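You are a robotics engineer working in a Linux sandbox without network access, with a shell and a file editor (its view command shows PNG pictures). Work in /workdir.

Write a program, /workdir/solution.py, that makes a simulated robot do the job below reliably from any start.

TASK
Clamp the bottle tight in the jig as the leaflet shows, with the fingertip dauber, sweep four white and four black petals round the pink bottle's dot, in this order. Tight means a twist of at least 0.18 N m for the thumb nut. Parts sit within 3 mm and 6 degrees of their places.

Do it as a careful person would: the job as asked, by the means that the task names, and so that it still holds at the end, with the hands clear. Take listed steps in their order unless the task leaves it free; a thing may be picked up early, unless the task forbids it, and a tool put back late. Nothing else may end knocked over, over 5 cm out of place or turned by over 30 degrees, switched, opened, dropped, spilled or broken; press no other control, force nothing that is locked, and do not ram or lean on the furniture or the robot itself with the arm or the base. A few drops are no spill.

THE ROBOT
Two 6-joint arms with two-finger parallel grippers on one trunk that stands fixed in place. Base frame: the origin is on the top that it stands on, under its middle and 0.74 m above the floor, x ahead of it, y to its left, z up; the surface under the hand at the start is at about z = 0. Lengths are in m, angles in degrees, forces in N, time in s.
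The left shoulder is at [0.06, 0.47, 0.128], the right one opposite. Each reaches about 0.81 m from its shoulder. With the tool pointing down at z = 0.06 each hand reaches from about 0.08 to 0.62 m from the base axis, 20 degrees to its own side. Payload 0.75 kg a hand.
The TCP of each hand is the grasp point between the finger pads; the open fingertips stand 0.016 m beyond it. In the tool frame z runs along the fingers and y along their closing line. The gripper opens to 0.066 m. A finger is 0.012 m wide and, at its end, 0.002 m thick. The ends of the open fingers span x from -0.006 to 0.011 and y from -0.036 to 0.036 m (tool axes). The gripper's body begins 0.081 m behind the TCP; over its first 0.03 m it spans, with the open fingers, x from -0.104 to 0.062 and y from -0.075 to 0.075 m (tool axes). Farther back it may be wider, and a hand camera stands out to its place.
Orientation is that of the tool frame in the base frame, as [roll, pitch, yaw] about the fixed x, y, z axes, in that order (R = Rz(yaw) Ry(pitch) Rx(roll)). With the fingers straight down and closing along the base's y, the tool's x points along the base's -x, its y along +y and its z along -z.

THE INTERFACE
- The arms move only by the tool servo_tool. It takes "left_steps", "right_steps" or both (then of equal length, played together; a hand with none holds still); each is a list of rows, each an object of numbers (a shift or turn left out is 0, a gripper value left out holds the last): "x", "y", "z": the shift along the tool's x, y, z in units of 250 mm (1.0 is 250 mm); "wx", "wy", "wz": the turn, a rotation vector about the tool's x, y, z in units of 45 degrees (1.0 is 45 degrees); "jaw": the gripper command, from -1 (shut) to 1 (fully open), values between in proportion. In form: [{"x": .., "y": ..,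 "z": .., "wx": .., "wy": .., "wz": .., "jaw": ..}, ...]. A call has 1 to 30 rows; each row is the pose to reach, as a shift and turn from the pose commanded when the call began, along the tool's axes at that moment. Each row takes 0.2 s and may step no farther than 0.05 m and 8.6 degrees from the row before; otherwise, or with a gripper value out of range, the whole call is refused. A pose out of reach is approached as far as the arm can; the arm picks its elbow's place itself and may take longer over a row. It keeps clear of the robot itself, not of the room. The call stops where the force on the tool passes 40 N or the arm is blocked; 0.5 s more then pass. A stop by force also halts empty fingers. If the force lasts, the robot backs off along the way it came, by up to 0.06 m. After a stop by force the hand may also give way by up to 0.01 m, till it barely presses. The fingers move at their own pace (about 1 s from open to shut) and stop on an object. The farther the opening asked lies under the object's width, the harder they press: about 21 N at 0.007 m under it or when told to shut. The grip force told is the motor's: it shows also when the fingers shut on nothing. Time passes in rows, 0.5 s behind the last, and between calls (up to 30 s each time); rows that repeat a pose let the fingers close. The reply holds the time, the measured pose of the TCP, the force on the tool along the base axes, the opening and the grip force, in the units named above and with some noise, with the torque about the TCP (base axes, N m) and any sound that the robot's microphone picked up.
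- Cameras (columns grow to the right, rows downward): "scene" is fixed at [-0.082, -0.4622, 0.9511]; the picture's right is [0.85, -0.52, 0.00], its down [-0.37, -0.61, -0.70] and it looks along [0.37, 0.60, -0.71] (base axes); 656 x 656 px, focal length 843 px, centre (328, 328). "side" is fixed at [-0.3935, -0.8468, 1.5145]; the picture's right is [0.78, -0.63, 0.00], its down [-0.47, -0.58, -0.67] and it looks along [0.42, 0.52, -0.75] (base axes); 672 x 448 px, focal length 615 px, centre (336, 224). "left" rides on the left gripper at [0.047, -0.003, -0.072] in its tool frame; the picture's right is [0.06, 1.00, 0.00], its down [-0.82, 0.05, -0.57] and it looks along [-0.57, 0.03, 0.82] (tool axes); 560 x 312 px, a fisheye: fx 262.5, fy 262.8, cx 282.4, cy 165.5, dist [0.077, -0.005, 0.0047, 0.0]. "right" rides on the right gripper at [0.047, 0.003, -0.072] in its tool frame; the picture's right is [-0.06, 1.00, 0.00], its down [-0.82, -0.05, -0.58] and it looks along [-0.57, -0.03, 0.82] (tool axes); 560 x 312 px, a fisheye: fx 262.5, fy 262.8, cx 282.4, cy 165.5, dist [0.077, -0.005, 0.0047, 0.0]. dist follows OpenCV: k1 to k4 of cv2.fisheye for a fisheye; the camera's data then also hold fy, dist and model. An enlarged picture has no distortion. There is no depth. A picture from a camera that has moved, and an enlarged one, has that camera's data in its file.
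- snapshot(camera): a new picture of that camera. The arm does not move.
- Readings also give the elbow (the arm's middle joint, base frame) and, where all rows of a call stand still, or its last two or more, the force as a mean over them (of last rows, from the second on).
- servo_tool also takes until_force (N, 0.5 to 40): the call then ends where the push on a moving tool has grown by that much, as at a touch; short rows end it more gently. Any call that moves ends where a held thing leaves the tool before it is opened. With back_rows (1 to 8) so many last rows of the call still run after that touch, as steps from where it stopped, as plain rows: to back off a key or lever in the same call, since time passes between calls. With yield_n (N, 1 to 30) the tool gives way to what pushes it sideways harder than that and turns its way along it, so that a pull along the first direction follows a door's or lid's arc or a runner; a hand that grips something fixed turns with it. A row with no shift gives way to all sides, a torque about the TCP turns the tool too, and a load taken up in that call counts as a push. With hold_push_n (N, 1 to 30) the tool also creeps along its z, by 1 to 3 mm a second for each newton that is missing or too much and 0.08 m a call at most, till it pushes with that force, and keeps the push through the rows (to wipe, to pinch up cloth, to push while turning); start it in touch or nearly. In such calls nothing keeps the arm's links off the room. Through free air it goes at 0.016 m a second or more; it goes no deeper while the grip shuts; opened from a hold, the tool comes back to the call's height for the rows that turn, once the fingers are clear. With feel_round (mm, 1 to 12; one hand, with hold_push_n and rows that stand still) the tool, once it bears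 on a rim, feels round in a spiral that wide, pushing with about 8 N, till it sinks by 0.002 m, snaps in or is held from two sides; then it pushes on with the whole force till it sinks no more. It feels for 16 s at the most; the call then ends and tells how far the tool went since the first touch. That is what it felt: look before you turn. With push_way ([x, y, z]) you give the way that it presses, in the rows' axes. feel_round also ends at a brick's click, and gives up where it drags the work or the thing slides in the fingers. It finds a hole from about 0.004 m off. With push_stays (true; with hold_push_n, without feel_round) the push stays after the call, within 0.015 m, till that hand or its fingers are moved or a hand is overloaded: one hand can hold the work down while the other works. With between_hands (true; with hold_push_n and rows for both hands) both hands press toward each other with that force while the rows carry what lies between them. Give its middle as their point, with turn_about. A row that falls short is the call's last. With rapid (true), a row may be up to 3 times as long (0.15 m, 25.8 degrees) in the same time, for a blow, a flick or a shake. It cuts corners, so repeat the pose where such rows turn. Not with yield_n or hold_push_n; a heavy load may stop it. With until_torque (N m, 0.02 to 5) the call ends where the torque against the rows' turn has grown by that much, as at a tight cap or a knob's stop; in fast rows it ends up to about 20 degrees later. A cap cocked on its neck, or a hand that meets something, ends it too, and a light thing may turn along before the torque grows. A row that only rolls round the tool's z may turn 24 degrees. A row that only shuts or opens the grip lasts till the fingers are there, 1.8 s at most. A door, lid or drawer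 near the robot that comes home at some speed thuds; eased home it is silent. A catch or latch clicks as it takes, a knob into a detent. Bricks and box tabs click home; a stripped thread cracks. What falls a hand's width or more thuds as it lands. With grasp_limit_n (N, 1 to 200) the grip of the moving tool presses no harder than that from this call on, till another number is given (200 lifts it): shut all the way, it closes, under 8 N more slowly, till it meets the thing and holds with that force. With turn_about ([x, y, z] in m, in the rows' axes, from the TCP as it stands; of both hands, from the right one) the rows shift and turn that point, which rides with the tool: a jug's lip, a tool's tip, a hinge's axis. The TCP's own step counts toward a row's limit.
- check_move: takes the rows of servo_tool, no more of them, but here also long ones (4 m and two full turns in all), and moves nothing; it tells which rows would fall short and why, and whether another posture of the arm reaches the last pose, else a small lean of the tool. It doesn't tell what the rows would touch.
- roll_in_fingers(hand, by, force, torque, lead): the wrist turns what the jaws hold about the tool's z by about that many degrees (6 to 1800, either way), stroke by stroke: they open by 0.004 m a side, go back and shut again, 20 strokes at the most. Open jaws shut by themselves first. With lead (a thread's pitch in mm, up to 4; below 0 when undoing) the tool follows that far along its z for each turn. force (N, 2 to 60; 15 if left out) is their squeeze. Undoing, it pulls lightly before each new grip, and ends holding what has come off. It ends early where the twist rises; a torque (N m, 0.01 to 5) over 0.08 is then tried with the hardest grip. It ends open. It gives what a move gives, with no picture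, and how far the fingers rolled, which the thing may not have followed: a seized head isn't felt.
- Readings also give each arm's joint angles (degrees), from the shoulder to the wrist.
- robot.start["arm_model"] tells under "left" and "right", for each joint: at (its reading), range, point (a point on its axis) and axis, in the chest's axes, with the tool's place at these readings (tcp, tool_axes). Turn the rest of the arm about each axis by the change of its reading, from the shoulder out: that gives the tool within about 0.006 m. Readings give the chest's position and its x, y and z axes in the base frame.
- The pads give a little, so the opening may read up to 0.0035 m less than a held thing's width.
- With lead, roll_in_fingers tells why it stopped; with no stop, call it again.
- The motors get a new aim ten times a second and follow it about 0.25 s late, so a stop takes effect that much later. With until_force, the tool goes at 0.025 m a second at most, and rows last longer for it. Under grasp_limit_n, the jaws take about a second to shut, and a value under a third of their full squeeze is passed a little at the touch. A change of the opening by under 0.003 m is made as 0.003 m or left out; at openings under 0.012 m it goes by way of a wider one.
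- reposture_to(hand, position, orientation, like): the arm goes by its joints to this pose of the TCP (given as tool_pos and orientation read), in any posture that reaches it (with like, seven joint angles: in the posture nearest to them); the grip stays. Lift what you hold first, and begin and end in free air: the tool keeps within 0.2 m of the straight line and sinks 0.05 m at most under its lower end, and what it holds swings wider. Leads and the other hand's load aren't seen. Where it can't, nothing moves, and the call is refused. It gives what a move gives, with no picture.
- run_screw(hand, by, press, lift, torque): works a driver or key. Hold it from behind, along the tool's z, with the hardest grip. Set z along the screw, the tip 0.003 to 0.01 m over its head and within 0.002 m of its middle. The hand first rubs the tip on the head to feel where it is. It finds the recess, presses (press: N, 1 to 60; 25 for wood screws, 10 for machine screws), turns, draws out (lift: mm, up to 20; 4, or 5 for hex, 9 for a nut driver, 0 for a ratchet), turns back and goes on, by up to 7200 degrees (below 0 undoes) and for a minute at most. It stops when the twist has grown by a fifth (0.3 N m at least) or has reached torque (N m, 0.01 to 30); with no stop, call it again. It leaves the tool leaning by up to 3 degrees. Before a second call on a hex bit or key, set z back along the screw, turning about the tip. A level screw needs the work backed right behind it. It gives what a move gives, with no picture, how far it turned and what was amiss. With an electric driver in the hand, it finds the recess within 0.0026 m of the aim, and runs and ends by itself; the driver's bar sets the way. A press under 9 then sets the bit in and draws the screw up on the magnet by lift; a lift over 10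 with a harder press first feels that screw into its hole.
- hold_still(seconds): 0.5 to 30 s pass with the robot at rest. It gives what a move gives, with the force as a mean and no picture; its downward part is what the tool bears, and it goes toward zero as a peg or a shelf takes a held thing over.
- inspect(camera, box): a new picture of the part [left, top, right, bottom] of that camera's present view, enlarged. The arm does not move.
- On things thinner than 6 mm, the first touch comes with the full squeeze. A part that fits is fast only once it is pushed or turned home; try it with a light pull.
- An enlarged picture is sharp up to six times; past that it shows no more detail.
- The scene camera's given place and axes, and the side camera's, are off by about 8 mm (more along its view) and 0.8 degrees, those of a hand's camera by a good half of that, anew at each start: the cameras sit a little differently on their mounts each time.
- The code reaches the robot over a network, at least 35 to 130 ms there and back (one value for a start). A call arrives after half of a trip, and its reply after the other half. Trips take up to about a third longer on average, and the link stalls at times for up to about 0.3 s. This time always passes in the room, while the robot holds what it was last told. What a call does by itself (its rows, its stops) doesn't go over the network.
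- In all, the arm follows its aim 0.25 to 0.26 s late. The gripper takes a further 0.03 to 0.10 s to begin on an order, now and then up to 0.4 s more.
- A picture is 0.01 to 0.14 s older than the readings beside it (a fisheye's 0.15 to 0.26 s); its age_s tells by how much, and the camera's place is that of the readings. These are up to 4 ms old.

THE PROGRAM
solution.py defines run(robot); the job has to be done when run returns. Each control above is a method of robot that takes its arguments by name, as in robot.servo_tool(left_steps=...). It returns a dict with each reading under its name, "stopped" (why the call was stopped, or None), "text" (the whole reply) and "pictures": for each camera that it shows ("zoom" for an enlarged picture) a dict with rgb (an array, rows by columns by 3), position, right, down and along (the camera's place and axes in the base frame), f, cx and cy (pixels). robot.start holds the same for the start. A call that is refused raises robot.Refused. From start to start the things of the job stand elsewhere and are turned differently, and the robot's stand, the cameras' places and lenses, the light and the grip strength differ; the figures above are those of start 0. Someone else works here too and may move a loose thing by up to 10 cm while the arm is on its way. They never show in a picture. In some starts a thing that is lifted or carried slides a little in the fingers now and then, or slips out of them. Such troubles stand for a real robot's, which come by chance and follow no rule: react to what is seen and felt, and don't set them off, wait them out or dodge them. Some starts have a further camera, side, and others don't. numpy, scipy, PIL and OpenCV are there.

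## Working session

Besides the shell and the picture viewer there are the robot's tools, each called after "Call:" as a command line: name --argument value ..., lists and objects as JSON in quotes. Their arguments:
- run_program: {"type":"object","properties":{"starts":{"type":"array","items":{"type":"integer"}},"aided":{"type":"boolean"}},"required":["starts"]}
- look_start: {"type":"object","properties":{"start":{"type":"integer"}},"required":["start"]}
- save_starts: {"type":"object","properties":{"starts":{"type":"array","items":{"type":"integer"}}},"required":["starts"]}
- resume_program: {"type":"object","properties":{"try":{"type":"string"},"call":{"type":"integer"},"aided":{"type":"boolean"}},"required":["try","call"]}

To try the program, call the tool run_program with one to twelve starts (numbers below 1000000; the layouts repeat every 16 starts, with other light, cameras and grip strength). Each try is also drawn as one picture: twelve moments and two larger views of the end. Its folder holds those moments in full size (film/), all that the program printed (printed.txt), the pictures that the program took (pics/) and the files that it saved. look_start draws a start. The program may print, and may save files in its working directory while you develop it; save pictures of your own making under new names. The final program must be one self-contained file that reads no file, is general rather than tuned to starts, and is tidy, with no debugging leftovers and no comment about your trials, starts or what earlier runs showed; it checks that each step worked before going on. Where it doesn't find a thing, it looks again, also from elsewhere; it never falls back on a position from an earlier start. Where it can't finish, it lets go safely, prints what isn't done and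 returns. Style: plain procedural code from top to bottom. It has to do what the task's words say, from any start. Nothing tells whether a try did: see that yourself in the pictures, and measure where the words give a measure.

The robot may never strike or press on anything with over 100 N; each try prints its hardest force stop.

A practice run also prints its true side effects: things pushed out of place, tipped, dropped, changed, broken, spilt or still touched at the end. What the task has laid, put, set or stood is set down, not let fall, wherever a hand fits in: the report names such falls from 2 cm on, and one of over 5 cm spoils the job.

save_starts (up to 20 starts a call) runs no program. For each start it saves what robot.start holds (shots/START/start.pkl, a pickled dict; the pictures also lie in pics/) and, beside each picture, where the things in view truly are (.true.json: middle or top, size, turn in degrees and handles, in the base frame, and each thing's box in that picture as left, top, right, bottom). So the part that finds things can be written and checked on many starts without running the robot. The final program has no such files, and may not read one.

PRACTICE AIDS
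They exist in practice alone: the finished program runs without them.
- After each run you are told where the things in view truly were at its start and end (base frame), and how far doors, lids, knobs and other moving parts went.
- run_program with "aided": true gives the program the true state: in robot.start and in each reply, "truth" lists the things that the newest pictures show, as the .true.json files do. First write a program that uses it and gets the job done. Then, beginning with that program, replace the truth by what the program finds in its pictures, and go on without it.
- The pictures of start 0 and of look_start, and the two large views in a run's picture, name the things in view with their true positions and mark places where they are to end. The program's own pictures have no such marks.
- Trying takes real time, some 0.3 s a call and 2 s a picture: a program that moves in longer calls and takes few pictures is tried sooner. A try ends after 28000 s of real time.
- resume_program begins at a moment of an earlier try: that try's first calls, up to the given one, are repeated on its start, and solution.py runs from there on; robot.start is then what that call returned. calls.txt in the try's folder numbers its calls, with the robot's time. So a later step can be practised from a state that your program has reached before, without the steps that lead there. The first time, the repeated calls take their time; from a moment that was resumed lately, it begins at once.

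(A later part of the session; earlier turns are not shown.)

```bash
cd /workdir && cat src/a_geom.py src/b_shapes.py src/c_vision.py
```

```text
from functools import cache
from itertools import product

import cv2
import numpy as np
from scipy.optimize import least_squares
from scipy.spatial import ConvexHull
from scipy.spatial.transform import Rotation

MM = 0.001
DEG = np.pi / 180


# ---------------------------------------------------------------- poses (4 x 4 matrices)

def pose(p=(0, 0, 0), R=np.eye(3)):
    T = np.eye(4)
    T[:3, :3], T[:3, 3] = R, p
    return T


def shift(x=0.0, y=0.0, z=0.0):
    return pose((x, y, z))


def turn(axis, degrees):
    return pose(R=Rotation.from_euler(axis, degrees, degrees=True).as_matrix())


def inv(T):
    return pose(-T[:3, :3].T @ T[:3, 3], T[:3, :3].T)


def carry(T, points):
    return np.asarray(points) @ T[:3, :3].T + T[:3, 3]


def from_vector(v):
    return pose(v[:3], Rotation.from_rotvec(v[3:]).as_matrix())


def to_vector(T):
    return np.r_[T[:3, 3], Rotation.from_matrix(T[:3, :3]).as_rotvec()]


def unit(v):
    return v / np.maximum(np.linalg.norm(v, axis=-1, keepdims=True), 1e-12)


def heading(T):
    return np.arctan2(T[1, 0], T[0, 0]) / DEG


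def wrap(degrees, period=360):
    return (degrees + period / 2) % period - period / 2


def spread(mm, degrees):
    """Six standard deviations of a pose, from millimetres and degrees (one figure or three each)."""
    return np.r_[np.ones(3) * mm * MM, np.ones(3) * degrees * DEG]


# ---------------------------------------------------------------- shapes (built from millimetres)

def stroke(a, b, pitch=2.0):
    """Points along a straight edge, each with the edge's direction."""
    a, b = np.array(a, float), np.array(b, float)
    length = np.linalg.norm(b - a)
    trim = min(1.0 / length, 0.3)
    s = np.linspace(trim, 1 - trim, max(1, int(length / pitch)))[:, None]
    return np.c_[(a + s * (b - a)) * MM, np.tile((b - a) / length, (len(s), 1))]


def polygon(corners, pitch=2.0):
    return np.concatenate([stroke(a, b, pitch) for a, b in zip(corners, np.roll(corners, -1, 0))])


def rectangle(y, width, depth, z, pitch=2.0):
    return polygon([(a * width / 2, y + b * depth / 2, z) for a, b in ((1, 1), (-1, 1), (-1, -1), (1, -1))], pitch)


def ring(x, y, z, radius, count=24):
    a = np.arange(count) * 2 * np.pi / count
    return np.c_[np.c_[x + radius * np.cos(a), y + radius * np.sin(a), z + 0 * a] * MM, -np.sin(a), np.cos(a), 0 * a]


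def plate_edges(profile, thickness, smooth=()):
    """Edges of an upright plate with this (x, z) profile; smooth corners have no edge across."""
    half = thickness / 2
    faces = [polygon([(x, y, z) for x, z in profile]) for y in (half, -half)]
    return faces + [stroke((x, -half, z), (x, half, z), 1.0) for k, (x, z) in enumerate(profile) if k not in smooth]


def solid(points, grow=-0.25):
    """The points' convex hull: its face planes, moved outward by grow, and its corners."""
    hull = ConvexHull(np.array(points, float))
    planes = np.unique(np.round(hull.equations, 5), axis=0)
    return {"planes": np.c_[planes[:, :3], (planes[:, 3] - grow) * MM], "corners": hull.points[hull.vertices] * MM}


def block(xs, ys, zs, grow=-0.25):
    return solid([(x, y, z) for x in xs for y in ys for z in zs], grow)


def slab(profile, thickness):
    return solid([(x, y, z) for x, z in profile for y in (thickness / 2, -thickness / 2)])


def turned(origin, axis, profile, grow=-0.4):
    """The convex solid of a (length, radius) profile turned round an axis."""
    u = np.array([1.0, 0, 0])
    v = np.cross(axis, u)
    return solid([np.array(origin) + s * np.array(axis) + r * (u * np.cos(a) + v * np.sin(a))
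                  for s, r in profile for a in np.arange(12) * np.pi / 6], grow)


def lathe(origin, axis, profile, pitch=2.0):
    """Samples of a (length, radius) profile, from which a round part's contour is worked out."""
    lengths, radii = np.array(profile, float).T
    s = np.arange(lengths[0] + 0.5, lengths[-1], pitch)
    slope = np.interp(s + 0.5, lengths, radii) - np.interp(s - 0.5, lengths, radii)
    return np.array(origin) * MM, np.array(axis, float), s * MM, np.interp(s, lengths, radii) * MM, slope


def shape(edges, solids, lathes=()):
    return {"edges": np.concatenate([np.zeros((0, 6))] + list(edges)), "solids": solids, "lathes": lathes}


def skin(solids, pitch):
    """Points spread over the surface of solids, about pitch millimetres apart."""
    points = []
    for body in solids:
        for a, b, c in body["corners"][ConvexHull(body["corners"]).simplices]:
            count = int(max(np.linalg.norm(side) for side in (a - b, b - c, c - a)) / (pitch * MM)) + 2
            u, v = np.triu_indices(count)
            points.append(a + np.outer(u, b - a) / (count - 1) + np.outer(count - 1 - v, c - a) / (count - 1))
    points = np.concatenate([body["corners"] for body in solids] + points)
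    return points[np.unique(np.round(points / (0.8 * pitch * MM)), axis=0, return_index=True)[1]]


# ---------------------------------------------------------------- the things of the job

PLATE, SLOT_FLOOR, STUD_TOP = 18.0, 8.0, 123.0     # heights in the jig, whose y runs toward the bottle's neck
STUDS = ((36, 90), (-36, 90))
SLOTS = ((-105, 81), (-15, 81), (-154, 51), (154, 51))
BOTTLE_PROFILE = ((-145, 22), (-142, 27.5), (-137, 31.3), (-130, 33.6), (-120, 35), (-100, 35.5), (-20, 35.5),
                  (-5, 34.9), (5, 32.7), (15, 29), (25, 25.3), (35, 22.5), (45, 21), (70, 18.8), (110, 14.8),
                  (125, 13.5), (145, 13))


def jig_shape():
    edges = [rectangle(0, 110, 350, PLATE, 4), rectangle(0, 110, 350, 0, 8)]
    edges += [rectangle(y, length, 13, PLATE) for y, length in SLOTS] + [ring(x, y, STUD_TOP, 3, 12) for x, y in STUDS]
    studs = [turned((x, y, 0), (0, 0, 1), ((PLATE, 4), (STUD_TOP - 1, 4))) for x, y in STUDS]
    return shape(edges, [block((-55, 55), (-175, 175), (0, PLATE))] + studs,
                 [lathe((x, y, 0), (0, 0, 1), ((PLATE + 4, 4), (STUD_TOP - 2, 4))) for x, y in STUDS])


def saddle_shape():
    profile = [(-40, 0), (40, 0), (40, 45.5), (30, 45.5), (0, 15.5), (-30, 45.5), (-40, 45.5)]
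    halves = [slab([(-side, 0), (40 * side, 0), (40 * side, 45.5), (30 * side, 45.5), (-side, 14.5)], 12)
              for side in (1, -1)]
    return shape(plate_edges(profile, 11.8), halves)


def stop_shape():
    arc = [(14 + 11 * np.cos(a), 67 + 11 * np.sin(a)) for a in np.linspace(0, np.pi / 2, 4)]
    profile = [(-25, 0), (25, 0)] + arc + [(-x, z) for x, z in arc[::-1]]
    return shape(plate_edges(profile, 11.8, smooth=range(2, 10)), [slab(profile, 12)])


def rest_shape():
    profile = [(-48, 0), (48, 0), (48, 74), (20, 74), (20, 35.7), (-20, 35.7), (-20, 74), (-48, 74)]
    posts = [block((20 * side, 48 * side), (-10, 10), (0, 74)) for side in (1, -1)]
    return shape(plate_edges(profile, 19.8) + [ring(x, 0, 74, 4.8, 16) for x, _ in STUDS],
                 posts + [block((-22, 22), (-10, 10), (0, 35.7))])


def bar_shape():
    profile = [(-48, 0), (48, 0), (48, 14), (-48, 14)]
    return shape(plate_edges(profile, 19.8) + [ring(x, 0, 14, 4.8, 16) for x, _ in STUDS], [slab(profile, 20)])


def nut_shape():
    return shape([ring(0, 0, 17, 13.3, 36), ring(0, 0, 17, 4.2, 16), ring(0, 0, 5.5, 13.7, 36)],
                 [turned((0, 0, 0), (0, 0, 1), ((0, 7), (5.5, 13.7), (16, 13.7), (17, 13.3)))],
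                 [lathe((0, 0, 0), (0, 0, 1), ((5.5, 13.7), (16, 13.7)), 1.0)])


def bottle_shape():
    """The bottle lies along y, with its middle at the origin."""
    pieces = [turned((0, 0, 0), (0, 1, 0), BOTTLE_PROFILE[a:b], -0.8) for a, b in ((0, 10), (9, 12), (11, 17))]
    ends = [ring(0, 0, s, r, 20)[:, [0, 2, 1, 3, 5, 4]] for s, r in ((-145, 22), (145, 12.5))]
    return shape(ends, pieces, [lathe((0, 0, 0), (0, 1, 0), BOTTLE_PROFILE[:-1])])


def rack_shape():
    slots = ((-75, 83), (-25, 53), (25, 83), (75, 53))
    return shape([rectangle(0, 100, 200, 14, 3)] + [rectangle(y, length, 15, 14) for y, length in slots],
                 [block((-50, 50), (-100, 100), (0, 14))])

# ---------------------------------------------------------------- pictures and edge fitting

def prepare(picture):
    """A picture's lens data, with a smoothed copy in which edges count by their contrast."""
    view = dict(picture)
    view["image"] = cv2.GaussianBlur(np.log(picture["rgb"].astype(np.float32) + 20), (0, 0), 0.7)
    view["told"] = pose(picture["position"],
                        Rotation.from_matrix(np.c_[picture["right"], picture["down"], picture["along"]]).as_matrix())
    return view


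def project(view, points):
    """Pixels of points given in the camera's frame."""
    x, y, z = points[..., 0], points[..., 1], points[..., 2]
    if view.get("model") == "fisheye":
        r = np.maximum(np.hypot(x, y), 1e-9)
        angle = np.minimum(np.arctan2(r, z), 1.5)
        scale = angle * np.polyval(np.r_[view["dist"][::-1], 1], angle ** 2) / r
    else:
        scale = 1 / np.maximum(z, 1e-3)
    return np.stack([view["cx"] + view["f"] * x * scale, view["cy"] + view.get("fy", view["f"]) * y * scale], -1)


def rays(view, pixels):
    """Unit directions of pixels in the camera's frame."""
    xy = (np.asarray(pixels, float) - [view["cx"], view["cy"]]) / [view["f"], view.get("fy", view["f"])]
    if view.get("model") != "fisheye":
        return unit(np.concatenate([xy, np.ones_like(xy[..., :1])], -1))
    table = np.linspace(0, 1.5, 300)
    angle = np.interp(np.linalg.norm(xy, axis=-1, keepdims=True),
                      table * np.polyval(np.r_[view["dist"][::-1], 1], table ** 2), table)
    return np.concatenate([unit(xy) * np.sin(angle), np.cos(angle)], -1)


def on_level(view, camera, pixels, z):
    """Where the rays through these pixels meet the level plane at height z."""
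    ways = rays(view, pixels) @ camera[:3, :3].T
    return camera[:3, 3] + ways * (z - camera[2, 3]) / np.minimum(ways[..., 2:], -1e-3)


def in_frame(view, pixels, margin=3):
    rows, columns = view["rgb"].shape[:2]
    return ((pixels >= margin) & (pixels <= [columns - 1 - margin, rows - 1 - margin])).all(-1)


def sample(image, pixels):
    flat = pixels.reshape(len(pixels), -1, 2).astype(np.float32)
    values = cv2.remap(image, flat, None, cv2.INTER_LINEAR, borderMode=cv2.BORDER_REPLICATE)
    return values.reshape(pixels.shape[:-1] + image.shape[2:])


def hidden(eye, points, things):
    """Which points lie behind a solid of these things, seen from the eye."""
    covered = np.zeros(len(points), bool)
    for thing in things:
        back = inv(thing["pose"])
        start, ends = carry(back, eye), carry(back, points)
        for body in thing["shape"]["solids"]:
            planes = body["planes"]
            gap = planes[:, :3] @ start + planes[:, 3]
            rate = (ends - start) @ planes[:, :3].T
            crossing = -gap / np.where(np.abs(rate) < 1e-12, 1e-12, rate)
            enter = np.where(rate < 0, crossing, 0).max(1)
            leave = np.where(rate >= 0, crossing, 1).min(1)
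            covered |= enter < leave
    return covered


def outline(thing, eye):
    """Points and directions, in the thing's frame, of its edges and of its round parts' contours."""
    eye = carry(inv(thing["pose"]), eye)
    rows = [thing["shape"]["edges"]]
    for origin, axis, s, r, slope in thing["shape"]["lathes"]:
        along = (eye - origin) @ axis
        across = eye - origin - along * axis
        toward, aside = unit(across), np.cross(axis, unit(across))
        cosine = (r + slope * (along - s)) / max(np.linalg.norm(across), 1e-6)
        seen = np.abs(cosine) < 0.95
        for side in (1, -1):
            out = np.outer(cosine[seen], toward) + side * np.outer(np.sqrt(1 - cosine[seen] ** 2), aside)
            points = origin + np.outer(s[seen], axis) + r[seen, None] * out
            rows.append(np.c_[points, unit(np.cross(out - np.outer(slope[seen], axis), eye - points))])
    return np.concatenate(rows)


def traces(view, relative, edges):
    """Pixels and unit normals of edge points; relative is their thing's pose in the camera's frame."""
    points = carry(relative, edges[:, :3])
    pixels = project(view, points)
    along = project(view, points + 1e-4 * edges[:, 3:] @ relative[:3, :3].T) - pixels
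    return pixels, unit(along[:, ::-1] * [1, -1])


def visible_edges(view, camera, thing, blockers):
    edges = outline(thing, camera[:3, 3])
    points = carry(thing["pose"], edges[:, :3])
    sight = unit(points - camera[:3, 3])
    keep = in_frame(view, project(view, carry(inv(camera), points))) & (sight @ camera[:3, 2] > 0.3)
    keep &= np.abs((sight * (edges[:, 3:] @ thing["pose"][:3, :3].T)).sum(1)) < 0.995
    edges, points = edges[keep], points[keep]
    return edges[~hidden(camera[:3, 3], points, [thing] + [b for b in blockers if b is not thing])]


def nearest_steps(view, pixels, normals, reach):
    """For each point, the distance along its normal to the likeliest colour step, and its strength."""
    offsets = np.arange(-reach - 1.5, reach + 1.6, 0.5)
    tangents = normals[:, ::-1] * [1, -1]
    lines = pixels[:, None] + offsets[:, None] * normals[:, None]
    profile = sum(sample(view["image"], lines + k * tangents[:, None]) for k in (-2, -1, 0, 1, 2)) / 5
    slope = np.linalg.norm(profile[:, 4:] - profile[:, :-4], axis=-1)
    middle, before, after = slope[:, 1:-1], slope[:, :-2], slope[:, 2:]
    places = offsets[3:-3] + 0.25 * (after - before) / np.maximum(2 * middle - before - after, 1e-6)
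    peaks = (middle >= before) & (middle > after)
    merit = np.where(peaks, np.sqrt(np.minimum(middle, 0.8)) * np.exp(-0.5 * (offsets[3:-3] / (0.8 * reach)) ** 2), 0)
    best = merit.argmax(1)[:, None]
    strength = np.take_along_axis(np.where(peaks, middle, 0), best, 1)[:, 0]
    return np.where(strength > 0, np.take_along_axis(places, best, 1)[:, 0], 0), strength


def edge_rates(view, relative, edges, normals):
    """How far the edge points move along their normals as their thing shifts and turns in its own frame."""
    points = carry(relative, edges[:, :3])
    base = project(view, points)
    push = np.stack([((project(view, points + 1e-5 * axis) - base) * normals).sum(1) / 1e-5
                     for axis in relative[:3, :3].T], 1)
    return np.c_[push, np.cross(edges[:, :3], push)]


def transfer(T):
    """Carries a small shift and turn from the frame at T to the frame that T is given in."""
    A = np.zeros((6, 6))
    A[:3, :3] = A[3:, 3:] = T[:3, :3]
    A[:3, 3:] = np.cross(T[:3, 3], T[:3, :3].T).T
    return A


def fit(views, camera, things, blockers=(), doubt=None, reaches=(8, 5, 3, 2, 2)):
    """Moves the camera and the things until the things' edges lie on the pictures' colour steps.

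    The views share one camera. doubt is the covariance of its pose (None: it is fixed); a thing's
    "spread" tells how far it may be from its "guess". Each thing gets a new "pose", its "match"
    (the share of its edges that were found) and their "count". Returns the camera's pose.
    """
    first, size = camera, 6 * (len(things) + 1)
    finest = min(view["f"] for view in views)
    for reach in reaches:
        found = []
        for view in views:
            span = min(reach * (view["f"] / finest if reach > 2 else 1), 30)
            for k, thing in enumerate(things):
                edges = visible_edges(view, camera, thing, list(things) + list(blockers))
                if len(edges):
                    pixels, normals = traces(view, inv(camera) @ thing["pose"], edges)
                    offsets, strength = nearest_steps(view, pixels, normals, span)
                    crowding = np.minimum(1, view["f"] / 400) if len(views) > 1 else 1
                    found.append((view, k, edges, normals, pixels + offsets[:, None] * normals,
                                  crowding * np.clip((strength - 0.04) / 0.15, 0, 1), span))
        for _ in range(3):
            H, g = np.zeros((size, size)), np.zeros(size)
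            H[:6, :6] = np.linalg.inv(np.eye(6) * 1e-14 + (0 if doubt is None else doubt))
            g[:6] = -H[:6, :6] @ to_vector(inv(first) @ camera)
            for k, thing in enumerate(things):
                own = slice(6 * k + 6, 6 * k + 12)
                H[own, own] = np.diag(1 / (thing["spread"] ** 2 + 1e-14))
                g[own] = -H[own, own] @ to_vector(inv(thing["guess"]) @ thing["pose"])
                thing["count"], thing["hits"] = 0, 0
            for view, k, edges, normals, targets, trust, span in found:
                relative = inv(camera) @ things[k]["pose"]
                miss = ((targets - project(view, carry(relative, edges[:, :3]))) * normals).sum(1)
                scale = max(0.35 * span, 0.7)
                weight = trust / (1 + (miss / scale) ** 2) ** 2 / (2 * scale) ** 2
                J = np.zeros((len(edges), size))
                J[:, 6 * k + 6:6 * k + 12] = edge_rates(view, relative, edges, normals)
                J[:, :6] = -J[:, 6 * k + 6:6 * k + 12] @ transfer(inv(relative))
                H += J.T @ (J * weight[:, None])
                g += J.T @ (weight * miss)
                things[k]["count"] += len(edges)
                things[k]["hits"] += ((trust > 0.1) & (np.abs(miss) < 1.2 + 0.0008 * view["f"])).sum()
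            step = np.linalg.solve(H, g)
            camera = camera @ from_vector(step[:6])
            for k, thing in enumerate(things):
                thing["pose"] = thing["pose"] @ from_vector(step[6 * k + 6:6 * k + 12])
    for thing in things:
        thing["match"] = thing["hits"] / max(thing["count"], 1)
    views[0]["doubt"] = np.linalg.inv(H)[:6, :6]
    return camera


def edge_maps(view, slack):
    """For eight edge directions, how strong an edge of that direction lies within slack pixels."""
    dx, dy = (cv2.Sobel(view["image"], cv2.CV_32F, *order) / 4 for order in ((1, 0), (0, 1)))
    total = np.sqrt((dx ** 2 + dy ** 2).sum(-1)) + 1e-6
    disc = cv2.getStructuringElement(cv2.MORPH_ELLIPSE, (2 * slack + 1, 2 * slack + 1))
    maps = []
    for angle in np.arange(8) * np.pi / 8:
        part = np.linalg.norm(dx * np.cos(angle) + dy * np.sin(angle), axis=-1) / total
        strength = (np.clip((total - 0.06) / 0.25, 0, 1) * part ** 10).astype(np.float32)
        maps.append(cv2.GaussianBlur(cv2.dilate(strength, disc), (0, 0), 0.5 * slack + 0.3))
    return np.stack(maps)


def agreement(view, maps, relatives, edges):
    """Mean edge strength under a thing's edges, for many poses of it in the camera's frame."""
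    points = np.einsum("kij,nj->kni", relatives[:, :3, :3], edges[:, :3]) + relatives[:, None, :3, 3]
    pixels = project(view, points)
    along = project(view, points + 1e-3 * np.einsum("kij,nj->kni", relatives[:, :3, :3], edges[:, 3:])) - pixels
    bins = np.round(np.arctan2(-along[..., 0], along[..., 1]) * 8 / np.pi).astype(int) % 8
    inside = in_frame(view, pixels, 1)
    u, v = np.round(np.where(inside[..., None], pixels, 0)).astype(int).transpose(2, 0, 1)
    return np.where(inside, maps[bins, v, u], 0.15).mean(1)


def scatter(T, covariance, count, rng):
    """Poses drawn at random round T, with this covariance in T's own frame."""
    steps = rng.multivariate_normal(np.zeros(6), covariance, count, method="eigh")
    moves = np.tile(np.eye(4), (count, 1, 1))
    moves[:, :3, :3], moves[:, :3, 3] = Rotation.from_rotvec(steps[:, 3:]).as_matrix(), steps[:, :3]
    return T @ moves


def search(view, camera, thing, blockers, covariance, count=2500):
    """The pose of a thing that suits the picture's edges best, within a covariance round its pose."""
    edges = visible_edges(view, camera, thing, blockers)
    if len(edges) < 10:
        return thing["pose"]
    edges = edges[::1 + len(edges) // 160]
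    rng = np.random.default_rng(0)
    first = inv(camera) @ thing["pose"]
    precision = np.linalg.inv(covariance + np.eye(6) * 1e-10)
    seeds = first[None]
    for slack, narrowing in ((5, 1.1), (3, 0.35), (2, 0.15), (1, 0.06)):
        tries = np.concatenate([seeds] + [scatter(T, covariance * narrowing ** 2, count // len(seeds), rng)
                                          for T in seeds])
        away = inv(first) @ tries
        away = np.c_[away[:, :3, 3], Rotation.from_matrix(away[:, :3, :3]).as_rotvec()]
        merit = agreement(view, edge_maps(view, slack), tries, edges) - 0.002 * ((away @ precision) * away).sum(1)
        seeds = tries[np.argsort(-merit)[:12]]
    return camera @ seeds[0]


def placed(shape, T, mm=0.0, degrees=0.0):
    """A thing of this shape, believed to be at T within so many millimetres and degrees."""
    return {"shape": shape, "pose": T, "guess": T, "spread": spread(np.array(mm), np.array(degrees))}
```

```bash
cd /workdir && cat src/d_arm.py src/e_plan.py
```

```text
# ---------------------------------------------------------------- the arms

JOINTS = [0, 1, 3, 4, 5, 6]            # the third of the seven readings belongs to no joint
DOWN = pose(R=np.diag([-1.0, 1.0, -1.0]))
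FULL_OPENING = 66.0
WRIST_REACH = 0.597                    # from the shoulder, with the elbow still a little bent
TIPS = shift(3.9 * MM, 0, 15.5 * MM)   # the point between the fingertips, in the tool's frame
# What is unknown about an arm: six joint offsets (degrees), the sag of shoulder, elbow and
# wrist (degrees per N m), and the place of its foot beside the jig (mm).
ERROR_SPREAD = np.r_[2.0, 2.0, 2.0, 3.0, 3.0, 3.0, 0.2, 0.4, 1.0, 1.0, 20.0, 20.0, 1.0]


class Failed(Exception):
    """A step of the job could not be done."""


def new_arm(robot, side):
    first = robot.start
    arm = {"robot": robot, "side": side, "model": first["arm_model"][side], "errors": np.zeros(len(ERROR_SPREAD)),
           "error_doubt": np.diag(ERROR_SPREAD ** 2), "sightings": [], "fix": np.zeros(6), "load": None,
           "chest": pose(first["chest position"], np.array(first["chest axes"]).T)}
    note(arm, first)
    arm["mount"] = inv(arm["read"]) @ prepare(first["pictures"][side])["told"]
    arm["foot"] = carry(arm["chest"], arm["model"]["point"][0]) * [1, 1, 0]
    return arm


def note(arm, reply):
    side = arm["side"]
    arm["reply"] = reply
    arm["read"] = pose(reply[side + "_tool_pos"],
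                       Rotation.from_euler("xyz", reply[side + "_orientation"], degrees=True).as_matrix())
    arm["angles"] = np.array(reply[side + "_joint angles"])[JOINTS]
    arm["opening"] = reply[side + "_opening"] / MM
    arm["force"] = np.array(reply.get(side + "_mean force", reply[side + "_force"]))
    return reply


def forward(arm, angles):
    """Tool poses, joint axes and points on them, for rows of six joint angles."""
    model, angles = arm["model"], np.atleast_2d(angles)
    T = np.tile(arm["chest"], (len(angles), 1, 1))
    axes, points = [], []
    for column, k in enumerate(JOINTS):
        axis, point = unit(np.array(model["axis"][k])), np.array(model["point"][k])
        axes.append(T[:, :3, :3] @ axis)
        points.append(T[:, :3, :3] @ point + T[:, :3, 3])
        step = np.tile(np.eye(4), (len(angles), 1, 1))
        step[:, :3, :3] = Rotation.from_rotvec(np.outer(angles[:, column] - model["at"][k], axis) * DEG).as_matrix()
        step[:, :3, 3] = point - step[:, :3, :3] @ point
        T = T @ step
    tool = pose(model["tcp"], Rotation.from_matrix(np.array(model["tool_axes"]).T).as_matrix())
    return T @ tool, np.stack(axes, 1), np.stack(points, 1)


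def warp(arm, angles, errors):
    """Transforms from the tool's pose as read to its true pose, for rows of joint angles."""
    tools, axes, points = forward(arm, angles)
    hand = tools[:, :3, :3] @ [-0.015, 0, -0.11] + tools[:, :3, 3]
    masses = ((0.8, (points[:, 1] + points[:, 2]) / 2, 1), (0.9, (points[:, 2] + points[:, 4]) / 2, 2), (0.75, hand, 4))
    bent = np.atleast_2d(angles) + errors[:6]
    for joint, sag in zip((1, 2, 3, 4), errors[6:10]):
        for mass, middle, last in masses:
            if joint <= last:
                bent[:, joint] += sag * (np.cross(middle - points[:, joint], [0, 0, -9.8 * mass]) * axes[:, joint]).sum(1)
    return pose(errors[10:] * MM) @ forward(arm, bent)[0] @ np.linalg.inv(tools)


def true_pose(arm, angles):
    return warp(arm, angles, arm["errors"])[0] @ forward(arm, angles)[0][0]


def hand_pose(arm):
    """Where the tool truly is: the reading, corrected by the calibration and by the last look."""
    T = warp(arm, arm["angles"], arm["errors"])[0] @ arm["read"]
    return pose(T[:3, 3] + arm["fix"][:3], Rotation.from_rotvec(arm["fix"][3:]).as_matrix() @ T[:3, :3])


def correct(arm, true):
    """Takes over a true pose of the tool that was seen in a picture."""
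    T = warp(arm, arm["angles"], arm["errors"])[0] @ arm["read"]
    arm["fix"] = np.r_[true[:3, 3] - T[:3, 3], to_vector(true @ inv(T))[3:]]


def pose_doubt(arm):
    """Covariance of the tool's true pose, in its own frame."""
    base = warp(arm, arm["angles"], arm["errors"])[0] @ arm["read"]
    rates = np.stack([to_vector(inv(base) @ warp(arm, arm["angles"], arm["errors"] + 0.01 * step)[0] @ arm["read"])
                      for step in np.eye(len(ERROR_SPREAD))], 1) / 0.01
    return rates @ arm["error_doubt"] @ rates.T + np.diag(spread(1.0, 0.3) ** 2)


def calibrate(arm):
    """Fits the arm's errors to all the tool poses that were seen against the jig."""
    angles, reads, trues, weights = (np.array(column) for column in zip(*arm["sightings"]))

    def misses(errors):
        gaps = np.linalg.inv(trues) @ warp(arm, angles, errors) @ reads
        gaps = np.c_[gaps[:, :3, 3], Rotation.from_matrix(gaps[:, :3, :3]).as_rotvec()]
        return np.r_[np.einsum("kij,kj->ki", weights, gaps).ravel(), errors / ERROR_SPREAD]

    result = least_squares(misses, arm["errors"], loss="soft_l1", f_scale=2.0)
    arm["errors"], arm["error_doubt"] = result.x, np.linalg.inv(result.jac.T @ result.jac)


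def angles_for(arm, target):
    """Joint angles that put the tool at a true pose with the elbow up, or None if it is out of reach."""
    limits = np.array(arm["model"]["range"])[JOINTS]
    sign = arm["model"]["axis"][0][2]
    bearing = np.arctan2(*(target[:3, 3] - 0.19 * target[:3, 2] - arm["foot"])[1::-1]) / DEG
    angles = np.array([sign * bearing, 10.0, 100.0, 0.0, 70.0, 0.0])
    tools, axes, _ = forward(arm, angles)
    angles[5] = wrap(heading(inv(tools[0]) @ target) * np.sign(axes[0, 5] @ tools[0, :3, 2]))
    for _ in range(25):
        tools, axes, points = forward(arm, angles)
        tool = warp(arm, angles, arm["errors"])[0] @ tools[0]
        gap = np.r_[target[:3, 3] - tool[:3, 3], to_vector(target @ inv(tool))[3:]]
        if np.abs(gap).max() < 2e-5:
            angles[5] = wrap(angles[5])
            inside = (angles > limits[:, 0] + 3) & (angles < limits[:, 1] - 3)
            return angles if inside.all() and np.linalg.norm(points[0, 4] - points[0, 1]) < WRIST_REACH else None
        rates = np.r_[np.cross(axes[0], tool[:3, 3] - points[0]).T, axes[0].T] * DEG
        step = np.linalg.solve(rates.T @ rates + 1e-9 * np.eye(6), rates.T @ gap)
        angles = angles + step * min(1, 25 / np.abs(step).max())
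    return None


def row(step, jaw=None):
    values = dict(zip(("x", "y", "z", "wx", "wy", "wz"), map(float, np.r_[step[:3] / 0.25, step[3:] / DEG / 45])))
    return values if jaw is None else {**values, "jaw": jaw}


def play(arm, rows, **options):
    return note(arm, arm["robot"].servo_tool(**{arm["side"] + "_steps": rows}, **options))


def follow(arm, path, rest=1, **options):
    """Plays tool poses, given relative to the present one, in as few calls as they need."""
    path, origin = list(path) + [path[-1]] * rest, np.eye(4)
    for first in range(0, len(path), 30):
        reply = play(arm, [row(to_vector(inv(origin) @ T)) for T in path[first:first + 30]], **options)
        origin = path[first:first + 30][-1]
        if reply["stopped"]:
            break
    return reply


def eased(step, pace=20.0, spin=6.0):
    """Shares of a step, row by row, that start and end gently: pace mm and spin degrees a row at most."""
    count = int(np.ceil(1.3 * max(np.linalg.norm(step[:3]) / MM / pace, np.linalg.norm(step[3:]) / DEG / spin, 0.1)))
    s = np.arange(1, count + 1) / count
    return s - 0.3 * np.sin(2 * np.pi * s) / (2 * np.pi)


def glide(arm, target, pace=20.0, rest=1, **options):
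    """A straight move to a true pose near by."""
    step = to_vector(inv(hand_pose(arm)) @ target)
    return follow(arm, [from_vector(step * s) for s in eased(step, pace)], rest, **options)


def settle(arm, target, mm=(1.0, 1.0, 2.0), degrees=0.7, tries=12, point=np.eye(4)):
    """Nudges a point that rides with the tool to a true pose; the joints stick, so it takes many small steps."""
    for count in range(tries + 1):
        now = hand_pose(arm) @ point
        gap = np.r_[target[:3, 3] - now[:3, 3], to_vector(target @ inv(now))[3:]]
        if (np.abs(to_vector(inv(target) @ now)) <= spread(np.array(mm), np.array(degrees))).all():
            return True
        if count < tries:
            gap *= np.r_[0.55, 0.55, 0.8, 0.5, 0.5, 0.5] if count else 0.8
            aim = pose(now[:3, 3] + gap[:3], Rotation.from_rotvec(gap[3:]).as_matrix() @ now[:3, :3])
            glide(arm, aim @ inv(point), rest=0)
    return False


def set_opening(arm, millimetres, rows=1, **options):
    jaw = float(np.clip(2 * millimetres / FULL_OPENING - 1, -1, 1))
    return play(arm, [{"jaw": jaw}] * rows, **options)


# ---------------------------------------------------------------- keeping clear

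def finger_solids(opening, grow):
    sections = (((8.9, -1), (0, 2), 15.5), ((20, -21), (5, 26), -39), ((26, -28), (6, 34), -52), ((20, -28), (8, 34), -80))
    return [solid([(x, side * (opening / 2 + y), z) for xs, ys, z in piece for x in xs for y in ys], grow)
            for side in (1, -1) for piece in (sections[:2], sections[1:])]


@cache
def hand_skin(opening):
    """Points on the fingers, the rail, the camera, the mount opposite it and the wrist, in the tool's frame."""
    body = (((-28, 26), (-75, 75), (-115, -81)), ((35, 62), (-12, 12), (-88, -64)),
            ((-104, -55), (-23, 23), (-140, -98)), ((-32, 32), (-35, 35), (-230, -115)))
    return np.concatenate([skin(finger_solids(opening, 0), 6), skin([block(*ranges) for ranges in body], 13)])


def distance_to(things, points):
    """The least distance of points from the things' solids; below zero where they reach into one."""
    least = 0.045
    for thing in things:
        local = carry(inv(thing["pose"]), points)
        for body in thing["shape"]["solids"]:
            low, high = body["corners"].min(0), body["corners"].max(0)
            near = local[((local > low - least) & (local < high + least)).all(1)]
            if len(near):
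                least = min(least, (near @ body["planes"][:, :3].T + body["planes"][:, 3]).max(1).min())
    return least


def obstacles(arm, room, *spared):
    """All that the arm must keep off: the fixtures, its own foot, and the parts but for the held and spared ones."""
    foot = shape([], [turned((0, 0, 0), (0, 0, 1), ((0, radius), (height, radius)))
                      for radius, height in ((106, 22), (74, 82), (55, 150))])
    parts = [part for part in room["parts"] if not any(part is other for other in (arm["load"], *spared))]
    return room["fixtures"] + parts + [placed(foot, pose(arm["foot"] + arm["errors"][10:] * MM))]


def clearance(arm, room, angles, things, opening, cargo=None):
    """How far the hand, points that it carries and the arm's links are from everything, at these joint angles."""
    _, axes, points = forward(arm, angles)
    hand = hand_skin(round(opening))
    hand = carry(true_pose(arm, angles), hand if cargo is None else np.concatenate([hand, cargo]))
    shoulder, elbow, wrist = points[0, [1, 2, 4]] + arm["errors"][10:] * MM
    knee = shoulder + Rotation.from_rotvec(-11.3 * DEG * axes[0, 1]).apply(elbow - shoulder)
    links = np.concatenate([np.linspace(shoulder, knee, 16), np.linspace(elbow, wrist, 12)])
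    upper_arm = np.linalg.norm(hand[::3, None] - links[:12], axis=-1).min() - 0.03
    return min(distance_to(things + room["walls"], hand), distance_to(room["walls"], links) - 0.022,
               hand[:, 2].min() + 0.007, upper_arm)


def cargo_of(arm):
    return carry(arm["grip"], arm["load"]["kind"]["skin"]) if arm["load"] else None


def swing(arm, goal, pace=28.0):
    """A long move, in which all joints turn evenly to the goal's angles."""
    fine = forward(arm, np.linspace(arm["angles"], goal, 21))[0]
    length, twist = (20 * max(np.linalg.norm(to_vector(inv(a) @ b)[part]) for a, b in zip(fine, fine[1:]))
                     for part in (slice(3), slice(3, 6)))
    shares = eased(np.r_[length, 0, 0, twist, 0, 0], pace, 8.0)
    arm["fix"] = np.zeros(6)
    reply = follow(arm, inv(fine[0]) @ forward(arm, arm["angles"] + np.outer(shares, goal - arm["angles"]))[0])
    if reply["stopped"]:
        debug("swing stopped:", reply["stopped"])
    return reply


def find_way(arm, room, goal):
    """Joint angles to pass on a clear way to the goal. Branches grow from both ends till two can be joined."""
    things, cargo, rng = obstacles(arm, room), cargo_of(arm), np.random.default_rng(0)
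    ends = np.array([arm["angles"], goal])
    tight = np.array([clearance(arm, room, angles, things, arm["opening"], cargo) for angles in ends]) - 0.002

    def is_clear(a, b):
        stations = np.linspace(a, b, int(np.abs(b - a)[:5].max() / 2 + abs(b - a)[5] / 10) + 3)[1:]
        needed = (tight + 0.0004 * np.abs(stations[:, None, :3] - ends[:, :3]).sum(-1)).min(1).clip(None, 0.02)
        return all(clearance(arm, room, stations[k], things, arm["opening"], cargo) > needed[k]
                   for k in np.r_[-1, rng.permutation(len(stations) - 1)])

    if is_clear(*ends):
        return [goal]
    branches = [[ends[0]]], [[goal]]
    for attempt in range(500):
        own, other = branches[attempt % 2], branches[1 - attempt % 2]
        branch = own[int(len(own) * rng.random() ** 2)]
        offset = np.r_[rng.normal(0, min(0.003 * attempt, 0.07), 2), rng.uniform(-0.02 * (attempt > 20), 0.15)]
        angles = angles_for(arm, pose(offset) @ true_pose(arm, branch[-1]))
        if angles is not None and is_clear(branch[-1], angles):
            own.append(branch + [angles])
            for far in other[:1] + other[1:][-2:]:
                if is_clear(angles, far[-1]):
                    way = own[-1] + far[::-1]
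                    debug("way after", attempt, "with", len(way) - 2, "vias; ends", tight / MM)
                    return (way[::-1] if attempt % 2 else way)[1:]
    raise Failed("the %s arm finds no clear way" % arm["side"])


def travel(arm, room, target, pace=28.0):
    """Goes to a true pose on a clear way. Returns whether it got there without being stopped."""
    goal = angles_for(arm, target)
    if goal is None:
        raise Failed("a pose is out of the %s arm's reach" % arm["side"])
    return not any(swing(arm, angles, pace)["stopped"] for angles in find_way(arm, room, goal))
```

```bash
cd /workdir && cat src/f_look.py src/g_find.py src/h_handle.py
```

```text
# ---------------------------------------------------------------- looking with a hand's camera

def finger_edges(opening):
    """The edges of the two fingers that the hand's camera sees, in the tool's frame."""
    lines = (((8.9, -0.1, 15.5), (-1, -0.1, 15.5), 0.6), ((-1, -0.1, 15.5), (-14, 3.5, -20), 1.5),
             ((8.9, 1.8, 15.5), (15.2, 15.6, -16), 1.5))
    return [stroke(*[(x, side * (opening / 2 + y), z) for x, y, z in (a, b)], pitch)
            for side in (1, -1) for a, b, pitch in lines]


def snapshot(arm):
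    return prepare(arm["robot"].snapshot(camera=arm["side"])["pictures"][arm["side"]])


def enlarged(arm, wide, points, margin=12):
    """An enlarged picture of the part of the hand camera's view that holds these points."""
    pixels = project(wide, carry(inv(hand_pose(arm) @ arm["mount"]), points))
    rows, columns = wide["rgb"].shape[:2]
    low, high = (np.clip(end, 0, [columns, rows]) for end in (pixels.min(0), pixels.max(0)))
    half = np.clip((high - low).max() / 2 + margin, 50, 150)
    middle = np.clip((low + high) / 2, half, [columns - half, rows - half])
    box = [int(value) for value in np.r_[middle - half, middle + half]]
    return prepare(arm["robot"].inspect(camera=arm["side"], box=box)["pictures"]["zoom"])


def own_blockers(arm, tool):
    """What hides the view from the hand itself: the fingers, and what they hold."""
    blockers = [placed(shape([], finger_solids(arm["opening"], 1.0)), tool)]
    if arm["load"]:
        blockers.append(placed(arm["load"]["shape"], tool @ arm["grip"]))
    return blockers


def find_mount(arm):
    """Finds the camera's place on the hand from how it sees the open and half-open fingers."""
    told = None
    for opening in (FULL_OPENING, 36.0, FULL_OPENING):
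        set_opening(arm, opening, 4)
        wide = snapshot(arm)
        fingers = placed(shape(finger_edges(arm["opening"]), []), np.eye(4))
        if told is None:
            told, doubt = inv(arm["read"]) @ wide["told"], np.diag(spread(np.array([4, 4, 6]), 0.35) ** 2)
            A = transfer(told)
            arm["mount"] = inv(search(wide, told, fingers, [], A @ doubt @ A.T, 5000)) @ told
            arm["mount"] = pose(fit([wide], arm["mount"], [fingers], doubt=doubt)[:3, 3], told[:3, :3])
        near = enlarged(arm, wide, carry(hand_pose(arm), fingers["shape"]["edges"][:, :3]), 0)
        arm["mount"] = fit([wide, near], arm["mount"], [fingers], doubt=doubt, reaches=(4, 3, 2, 2))
        doubt = wide["doubt"] + np.diag(spread(0.2, 0.05) ** 2)
    if fingers["match"] < 0.6:
        raise Failed("the %s camera does not make out its fingers" % arm["side"])


def camera_doubt(arm):
    A = transfer(inv(arm["mount"]))
    return A @ pose_doubt(arm) @ A.T


def sight_jig(arm, room, view, wide_search=False):
    """Finds the tool's true pose from the jig's edges, and adds it to the arm's calibration."""
    jig, tool = room["jig"], hand_pose(arm)
    camera, doubt = tool @ arm["mount"], camera_doubt(arm)
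    others = [part for part in room["parts"] if part is not arm["load"]]
    if wide_search:
        A = transfer(inv(jig["pose"]) @ camera)
        seen = search(view, camera, jig, own_blockers(arm, tool) + others, A @ doubt @ A.T, 4000)
        camera = jig["pose"] @ inv(seen) @ camera
    camera = fit([view], camera, [jig], own_blockers(arm, camera @ inv(arm["mount"])) + others, 4 * doubt, (5, 3, 2, 2))
    debug("jig match %.2f of %d" % (jig["match"], jig["count"]), to_vector(inv(tool) @ camera @ inv(arm["mount"])) / spread(1, 1))
    if jig["match"] < 0.75 or jig["count"] < (200 if wide_search else 60):
        return False
    A = transfer(arm["mount"])
    weight = np.linalg.cholesky(np.linalg.inv(A @ view["doubt"] @ A.T + np.diag(spread(0.5, 0.25) ** 2))).T
    arm["sightings"].append((arm["angles"], arm["read"], camera @ inv(arm["mount"]), weight))
    calibrate(arm)
    correct(arm, camera @ inv(arm["mount"]))
    return True


def sight_load(arm, view, mm=3.0, degrees=4.0):
    """Finds how the held part sits between the fingers. Returns whether it is there."""
    load = placed(arm["load"]["shape"], arm["grip"], (mm, 0.7, mm), (1.5, degrees, 1.5))
    fingers = own_blockers(arm, np.eye(4))[:1]
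    load["pose"] = search(view, arm["mount"], load, fingers, np.diag(load["spread"] ** 2), 800)
    fit([view], arm["mount"], [load], fingers, reaches=(4, 3, 2, 2))
    debug("load match %.2f of %d" % (load["match"], load["count"]), to_vector(inv(arm["grip"]) @ load["pose"]) / spread(1, 1))
    keep("load", view, arm["mount"], [load], fingers)
    if load["match"] > 0.6:
        arm["grip"] = load["pose"]
    return load["match"] > 0.6


def sight_part(arm, room, part, view, mm=6.0, degrees=5.0):
    """Finds a standing part near where it was last seen. Returns whether it is there."""
    tool = hand_pose(arm)
    blockers = own_blockers(arm, tool) + [thing for thing in room["parts"] + room["fixtures"] if thing is not part]
    seen = placed(part["shape"], part["pose"], (mm, mm, 3), (0.7, 0.7, degrees))
    seen["pose"] = search(view, tool @ arm["mount"], seen, blockers, np.diag(seen["spread"] ** 2), 1200)
    fit([view], tool @ arm["mount"], [seen], blockers, reaches=(4, 3, 2, 2))
    debug(part["kind"]["name"], "match %.2f of %d" % (seen["match"], seen["count"]), to_vector(inv(part["pose"]) @ seen["pose"]) / spread(1, 1))
    keep("part", view, tool @ arm["mount"], [seen], blockers)
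    if seen["match"] > 0.65:
        part["pose"] = seen["pose"]
    return seen["match"] > 0.65


def aimed(arm, point, distance, yaw, lean=0.0, ahead=-16.0):
    """A tool pose that shows a point at this distance, so many degrees off the camera's axis."""
    R = (turn("z", yaw) @ turn("y", lean) @ DOWN)[:3, :3]
    sight = arm["mount"][:3, :3] @ [0, np.sin(ahead * DEG), np.cos(ahead * DEG)]
    return pose(np.asarray(point) - R @ (arm["mount"][:3, 3] + distance * sight), R)

# ---------------------------------------------------------------- finding the jig and calibrating on it

CELL = 0.003
MAP_X, MAP_Y = np.meshgrid(np.arange(-0.1, 0.8, CELL), np.arange(-0.8, 0.8, CELL))


def from_above(view, camera, image, z):
    """A picture laid onto the level plane at height z, and which cells of that map it shows."""
    points = carry(inv(camera), np.stack([MAP_X, MAP_Y, np.full_like(MAP_X, z)], -1))
    pixels = project(view, points)
    return sample(image, pixels), in_frame(view, pixels) & (unit(points)[..., 2] > 0.4)


def find_flat(view, camera, shape_of_thing):
    """The pose on the table at which the long edges of a flat thing's top suit the picture best."""
    heights, counts = np.unique(shape_of_thing["edges"][:, 2], return_counts=True)
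    edges = shape_of_thing["edges"][shape_of_thing["edges"][:, 2] == heights[counts.argmax()]][::4]
    image, shown = from_above(view, camera, view["image"], edges[0, 2])
    border = int(np.linalg.norm(edges[:, :2], axis=1).max() / CELL) + 2
    maps = np.pad(edge_maps({"image": image}, 1) * shown, ((0, 0), (border, border), (border, border)))
    rows, columns = MAP_X.shape
    results = []
    for yaw in range(0, 360, 2):
        R = turn("z", yaw)[:3, :3]
        cells, along = np.round(edges[:, :3] @ R.T / CELL).astype(int) + border, edges[:, 3:] @ R.T
        bins = np.round(np.arctan2(-along[:, 0], along[:, 1]) * 8 / np.pi).astype(int) % 8
        merit = sum(maps[k, v:v + rows, u:u + columns] for k, (u, v, _) in zip(bins, cells))
        best = np.unravel_index(merit.argmax(), merit.shape)
        results.append((merit[best], shift(MAP_X[best], MAP_Y[best]) @ turn("z", yaw)))
    return max(results, key=lambda result: result[0])[1]


def find_jig(robot):
    """The jig as one of the fixed cameras shows it."""
    for camera in [name for name in ("scene", "side") if name in robot.start["pictures"]] * 2:
        view = prepare(robot.snapshot(camera=camera)["pictures"][camera])
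        jig = placed(jig_shape(), find_flat(view, view["told"], jig_shape()), (30, 30, 0), (0, 0, 3))
        fit([view], view["told"], [jig], doubt=np.diag(spread(8, 0.8) ** 2))
        debug("jig by", camera, jig["match"], jig["pose"][:3, 3] / MM, heading(jig["pose"]))
        if jig["match"] > 0.55:
            return placed(jig["shape"], jig["pose"])
    raise Failed("the jig was not found")


def jig_views(arm, room):
    """Joint angles at which the hand is above the jig and sees many of its edges, each with their number."""
    jig, lens, rng, views = room["jig"], prepare(arm["robot"].start["pictures"][arm["side"]]), np.random.default_rng(0), []
    for _ in range(250):
        point = carry(jig["pose"], [0, rng.uniform(-0.15, 0.15), 0.018])
        bearing = np.arctan2(*(point - arm["foot"])[1::-1]) / DEG
        tool = aimed(arm, point, rng.uniform(0.24, 0.36), bearing + rng.uniform(-120, 120), rng.uniform(-25, 25))
        tool = pose(tool[:3, 3]) @ turn("z", bearing) @ turn("y", rng.uniform(-15, 10)) @ turn("z", -bearing) @ pose(R=tool[:3, :3])
        above = carry(inv(jig["pose"]), tool[:3, 3])
        angles = angles_for(arm, tool) if abs(above[0]) < 0.11 and above[2] > 0.18 else None
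        if angles is not None and angles[1] > -12:
            count = len(visible_edges(lens, tool @ arm["mount"], jig, own_blockers(arm, tool)))
            if count > 330:
                views.append((angles, count))
    return views


def calibrate_on_jig(arm, room):
    """Looks at the jig from many postures, each as unlike the earlier ones as can be."""
    views, visited = jig_views(arm, room), []
    debug(len(views), "jig views")
    while views and len(visited) < 14 and len(arm["sightings"]) < 7:
        if arm["sightings"]:
            merits = [min(np.linalg.norm((angles - other) * [1, 1, 1, 1, 1, 0.4]) for other in visited)
                      for angles, _ in views]
        else:
            merits = [count for _, count in views]
        angles, _ = views.pop(int(np.argmax(merits)))
        for station in find_way(arm, room, angles):
            swing(arm, station)
        if not visited:
            find_mount(arm)
        visited.append(angles)
        view = snapshot(arm)
        sight_jig(arm, room, view, wide_search=True)
        record("calib", arm, view)
    debug("errors", arm["errors"])
    if len(arm["sightings"]) < 4:
        raise Failed("the %s camera does not make out the jig" % arm["side"])

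# ---------------------------------------------------------------- taking a part

def kind(name, shape_of_part, width, grips):
    """grips are places (x, z) on the part for the fingertips, which close along its y on this width."""
    return {"name": name, "shape": shape_of_part, "skin": skin(shape_of_part["solids"], 8), "width": width, "grips": grips}


SADDLE = kind("saddle", saddle_shape(), 12, ((24, 25), (32, 33), (-24, 25)))
STOP = kind("end stop", stop_shape(), 12, ((4, 42), (4, 60)))
REST = kind("neck rest", rest_shape(), 20, ((0, 26), (34, 62)))
BOTTLE = kind("bottle", bottle_shape(), 60, ())
BAR = kind("clamp bar", bar_shape(), 20, ((10, 5), (10, 8), (-10, 5), (-10, 8)))
NUT = kind("thumb nut", nut_shape(), 27.5, ((3, 7),))


def grip_pose(x, z, pitch):
    """The tool in the frame of a part that it holds; its camera is on the part's +x side."""
    return shift(x * MM, 0, z * MM) @ turn("z", 180) @ turn("y", pitch) @ DOWN @ inv(TIPS)


def plan_grasp(arm, room, part, place):
    """Chooses how to take a part so that there is room both here and at its place.

    Returns the part's pose and its place, each turned as chosen, the grip and the roll with which to come in.
    """
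    kind_of_part, things = part["kind"], obstacles(arm, room, part)
    yaws = range(0, 360, 30) if kind_of_part is NUT else (0, 180)
    opening = kind_of_part["width"] + 12
    choices = sorted((k * 1.5 + abs(pitch) * 0.2 + abs(roll) * 0.4, k, pitch, roll) for k, pitch, roll in
                     product(range(len(kind_of_part["grips"])), (0, 10, -10, 20, -20), (0, 7, -7, 14, -14, 20, -20)))

    def cost_at(tool, rise):
        way = [angles_for(arm, T) for T in (tool, shift(z=rise) @ tool, tool @ shift(z=-0.04))]
        if any(angles is None for angles in way):
            return np.inf
        room_left = min(clearance(arm, room, angles, things, opening) for angles in way) / MM
        return 3 * max(10 - room_left, 0) + 10 * max(3 - room_left, 0) + abs(way[0][5]) / 100

    best, put_costs = (np.inf,), {}
    for cost, k, pitch, roll in choices:
        if cost > best[0]:
            break
        grip = grip_pose(*kind_of_part["grips"][k], pitch)
        if (k, pitch) not in put_costs:
            put_costs[k, pitch] = min((cost_at(place @ turn("z", yaw) @ grip, 0.03), yaw) for yaw in yaws)
        for yaw in yaws:
            tool = part["pose"] @ turn("z", yaw) @ grip @ TIPS @ turn("x", roll) @ inv(TIPS)
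            best = min(best, (cost + put_costs[k, pitch][0] + cost_at(tool, 0.02), yaw, k, pitch, roll))
    debug("grasp", best, put_costs)
    if best[0] > 60:
        raise Failed("there is no room to take the " + kind_of_part["name"])
    _, yaw, k, pitch, roll = best
    return (part["pose"] @ turn("z", yaw), place @ turn("z", put_costs[k, pitch][1]),
            grip_pose(*kind_of_part["grips"][k], pitch), TIPS @ turn("x", roll) @ inv(TIPS))


def take(arm, room, part, place):
    """Takes a part up. Returns its place, turned the way that suits the grip."""
    part["pose"], place, grip, roll = plan_grasp(arm, room, part, place)
    width = part["kind"]["width"]
    over = shift(z=-0.06)
    set_opening(arm, width + 12, 4)
    travel(arm, room, part["pose"] @ grip @ roll @ over)
    sight_part(arm, room, part, snapshot(arm))
    settle(arm, part["pose"] @ grip @ roll @ over, (2, 1.5, 5), 1.0)
    glide(arm, part["pose"] @ grip @ roll @ shift(z=-0.012), 10)
    sight_part(arm, room, part, snapshot(arm), 2, 2)
    ok = settle(arm, part["pose"] @ grip @ roll, (1.5, 1.0, 1.5), 1.0)
    debug("settled", ok, to_vector(inv(part["pose"] @ grip @ roll) @ hand_pose(arm)) / spread(1, 1))
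    arm["grip"] = inv(hand_pose(arm) @ inv(roll)) @ part["pose"]
    set_opening(arm, 0, 3)
    debug("closed", arm["opening"], arm["reply"][arm["side"] + "_grip_force"])
    arm["load"] = part
    sight_load(arm, snapshot(arm))
    glide(arm, shift(z=0.03) @ hand_pose(arm), 8)
    sight_load(arm, snapshot(arm))
    return place
```

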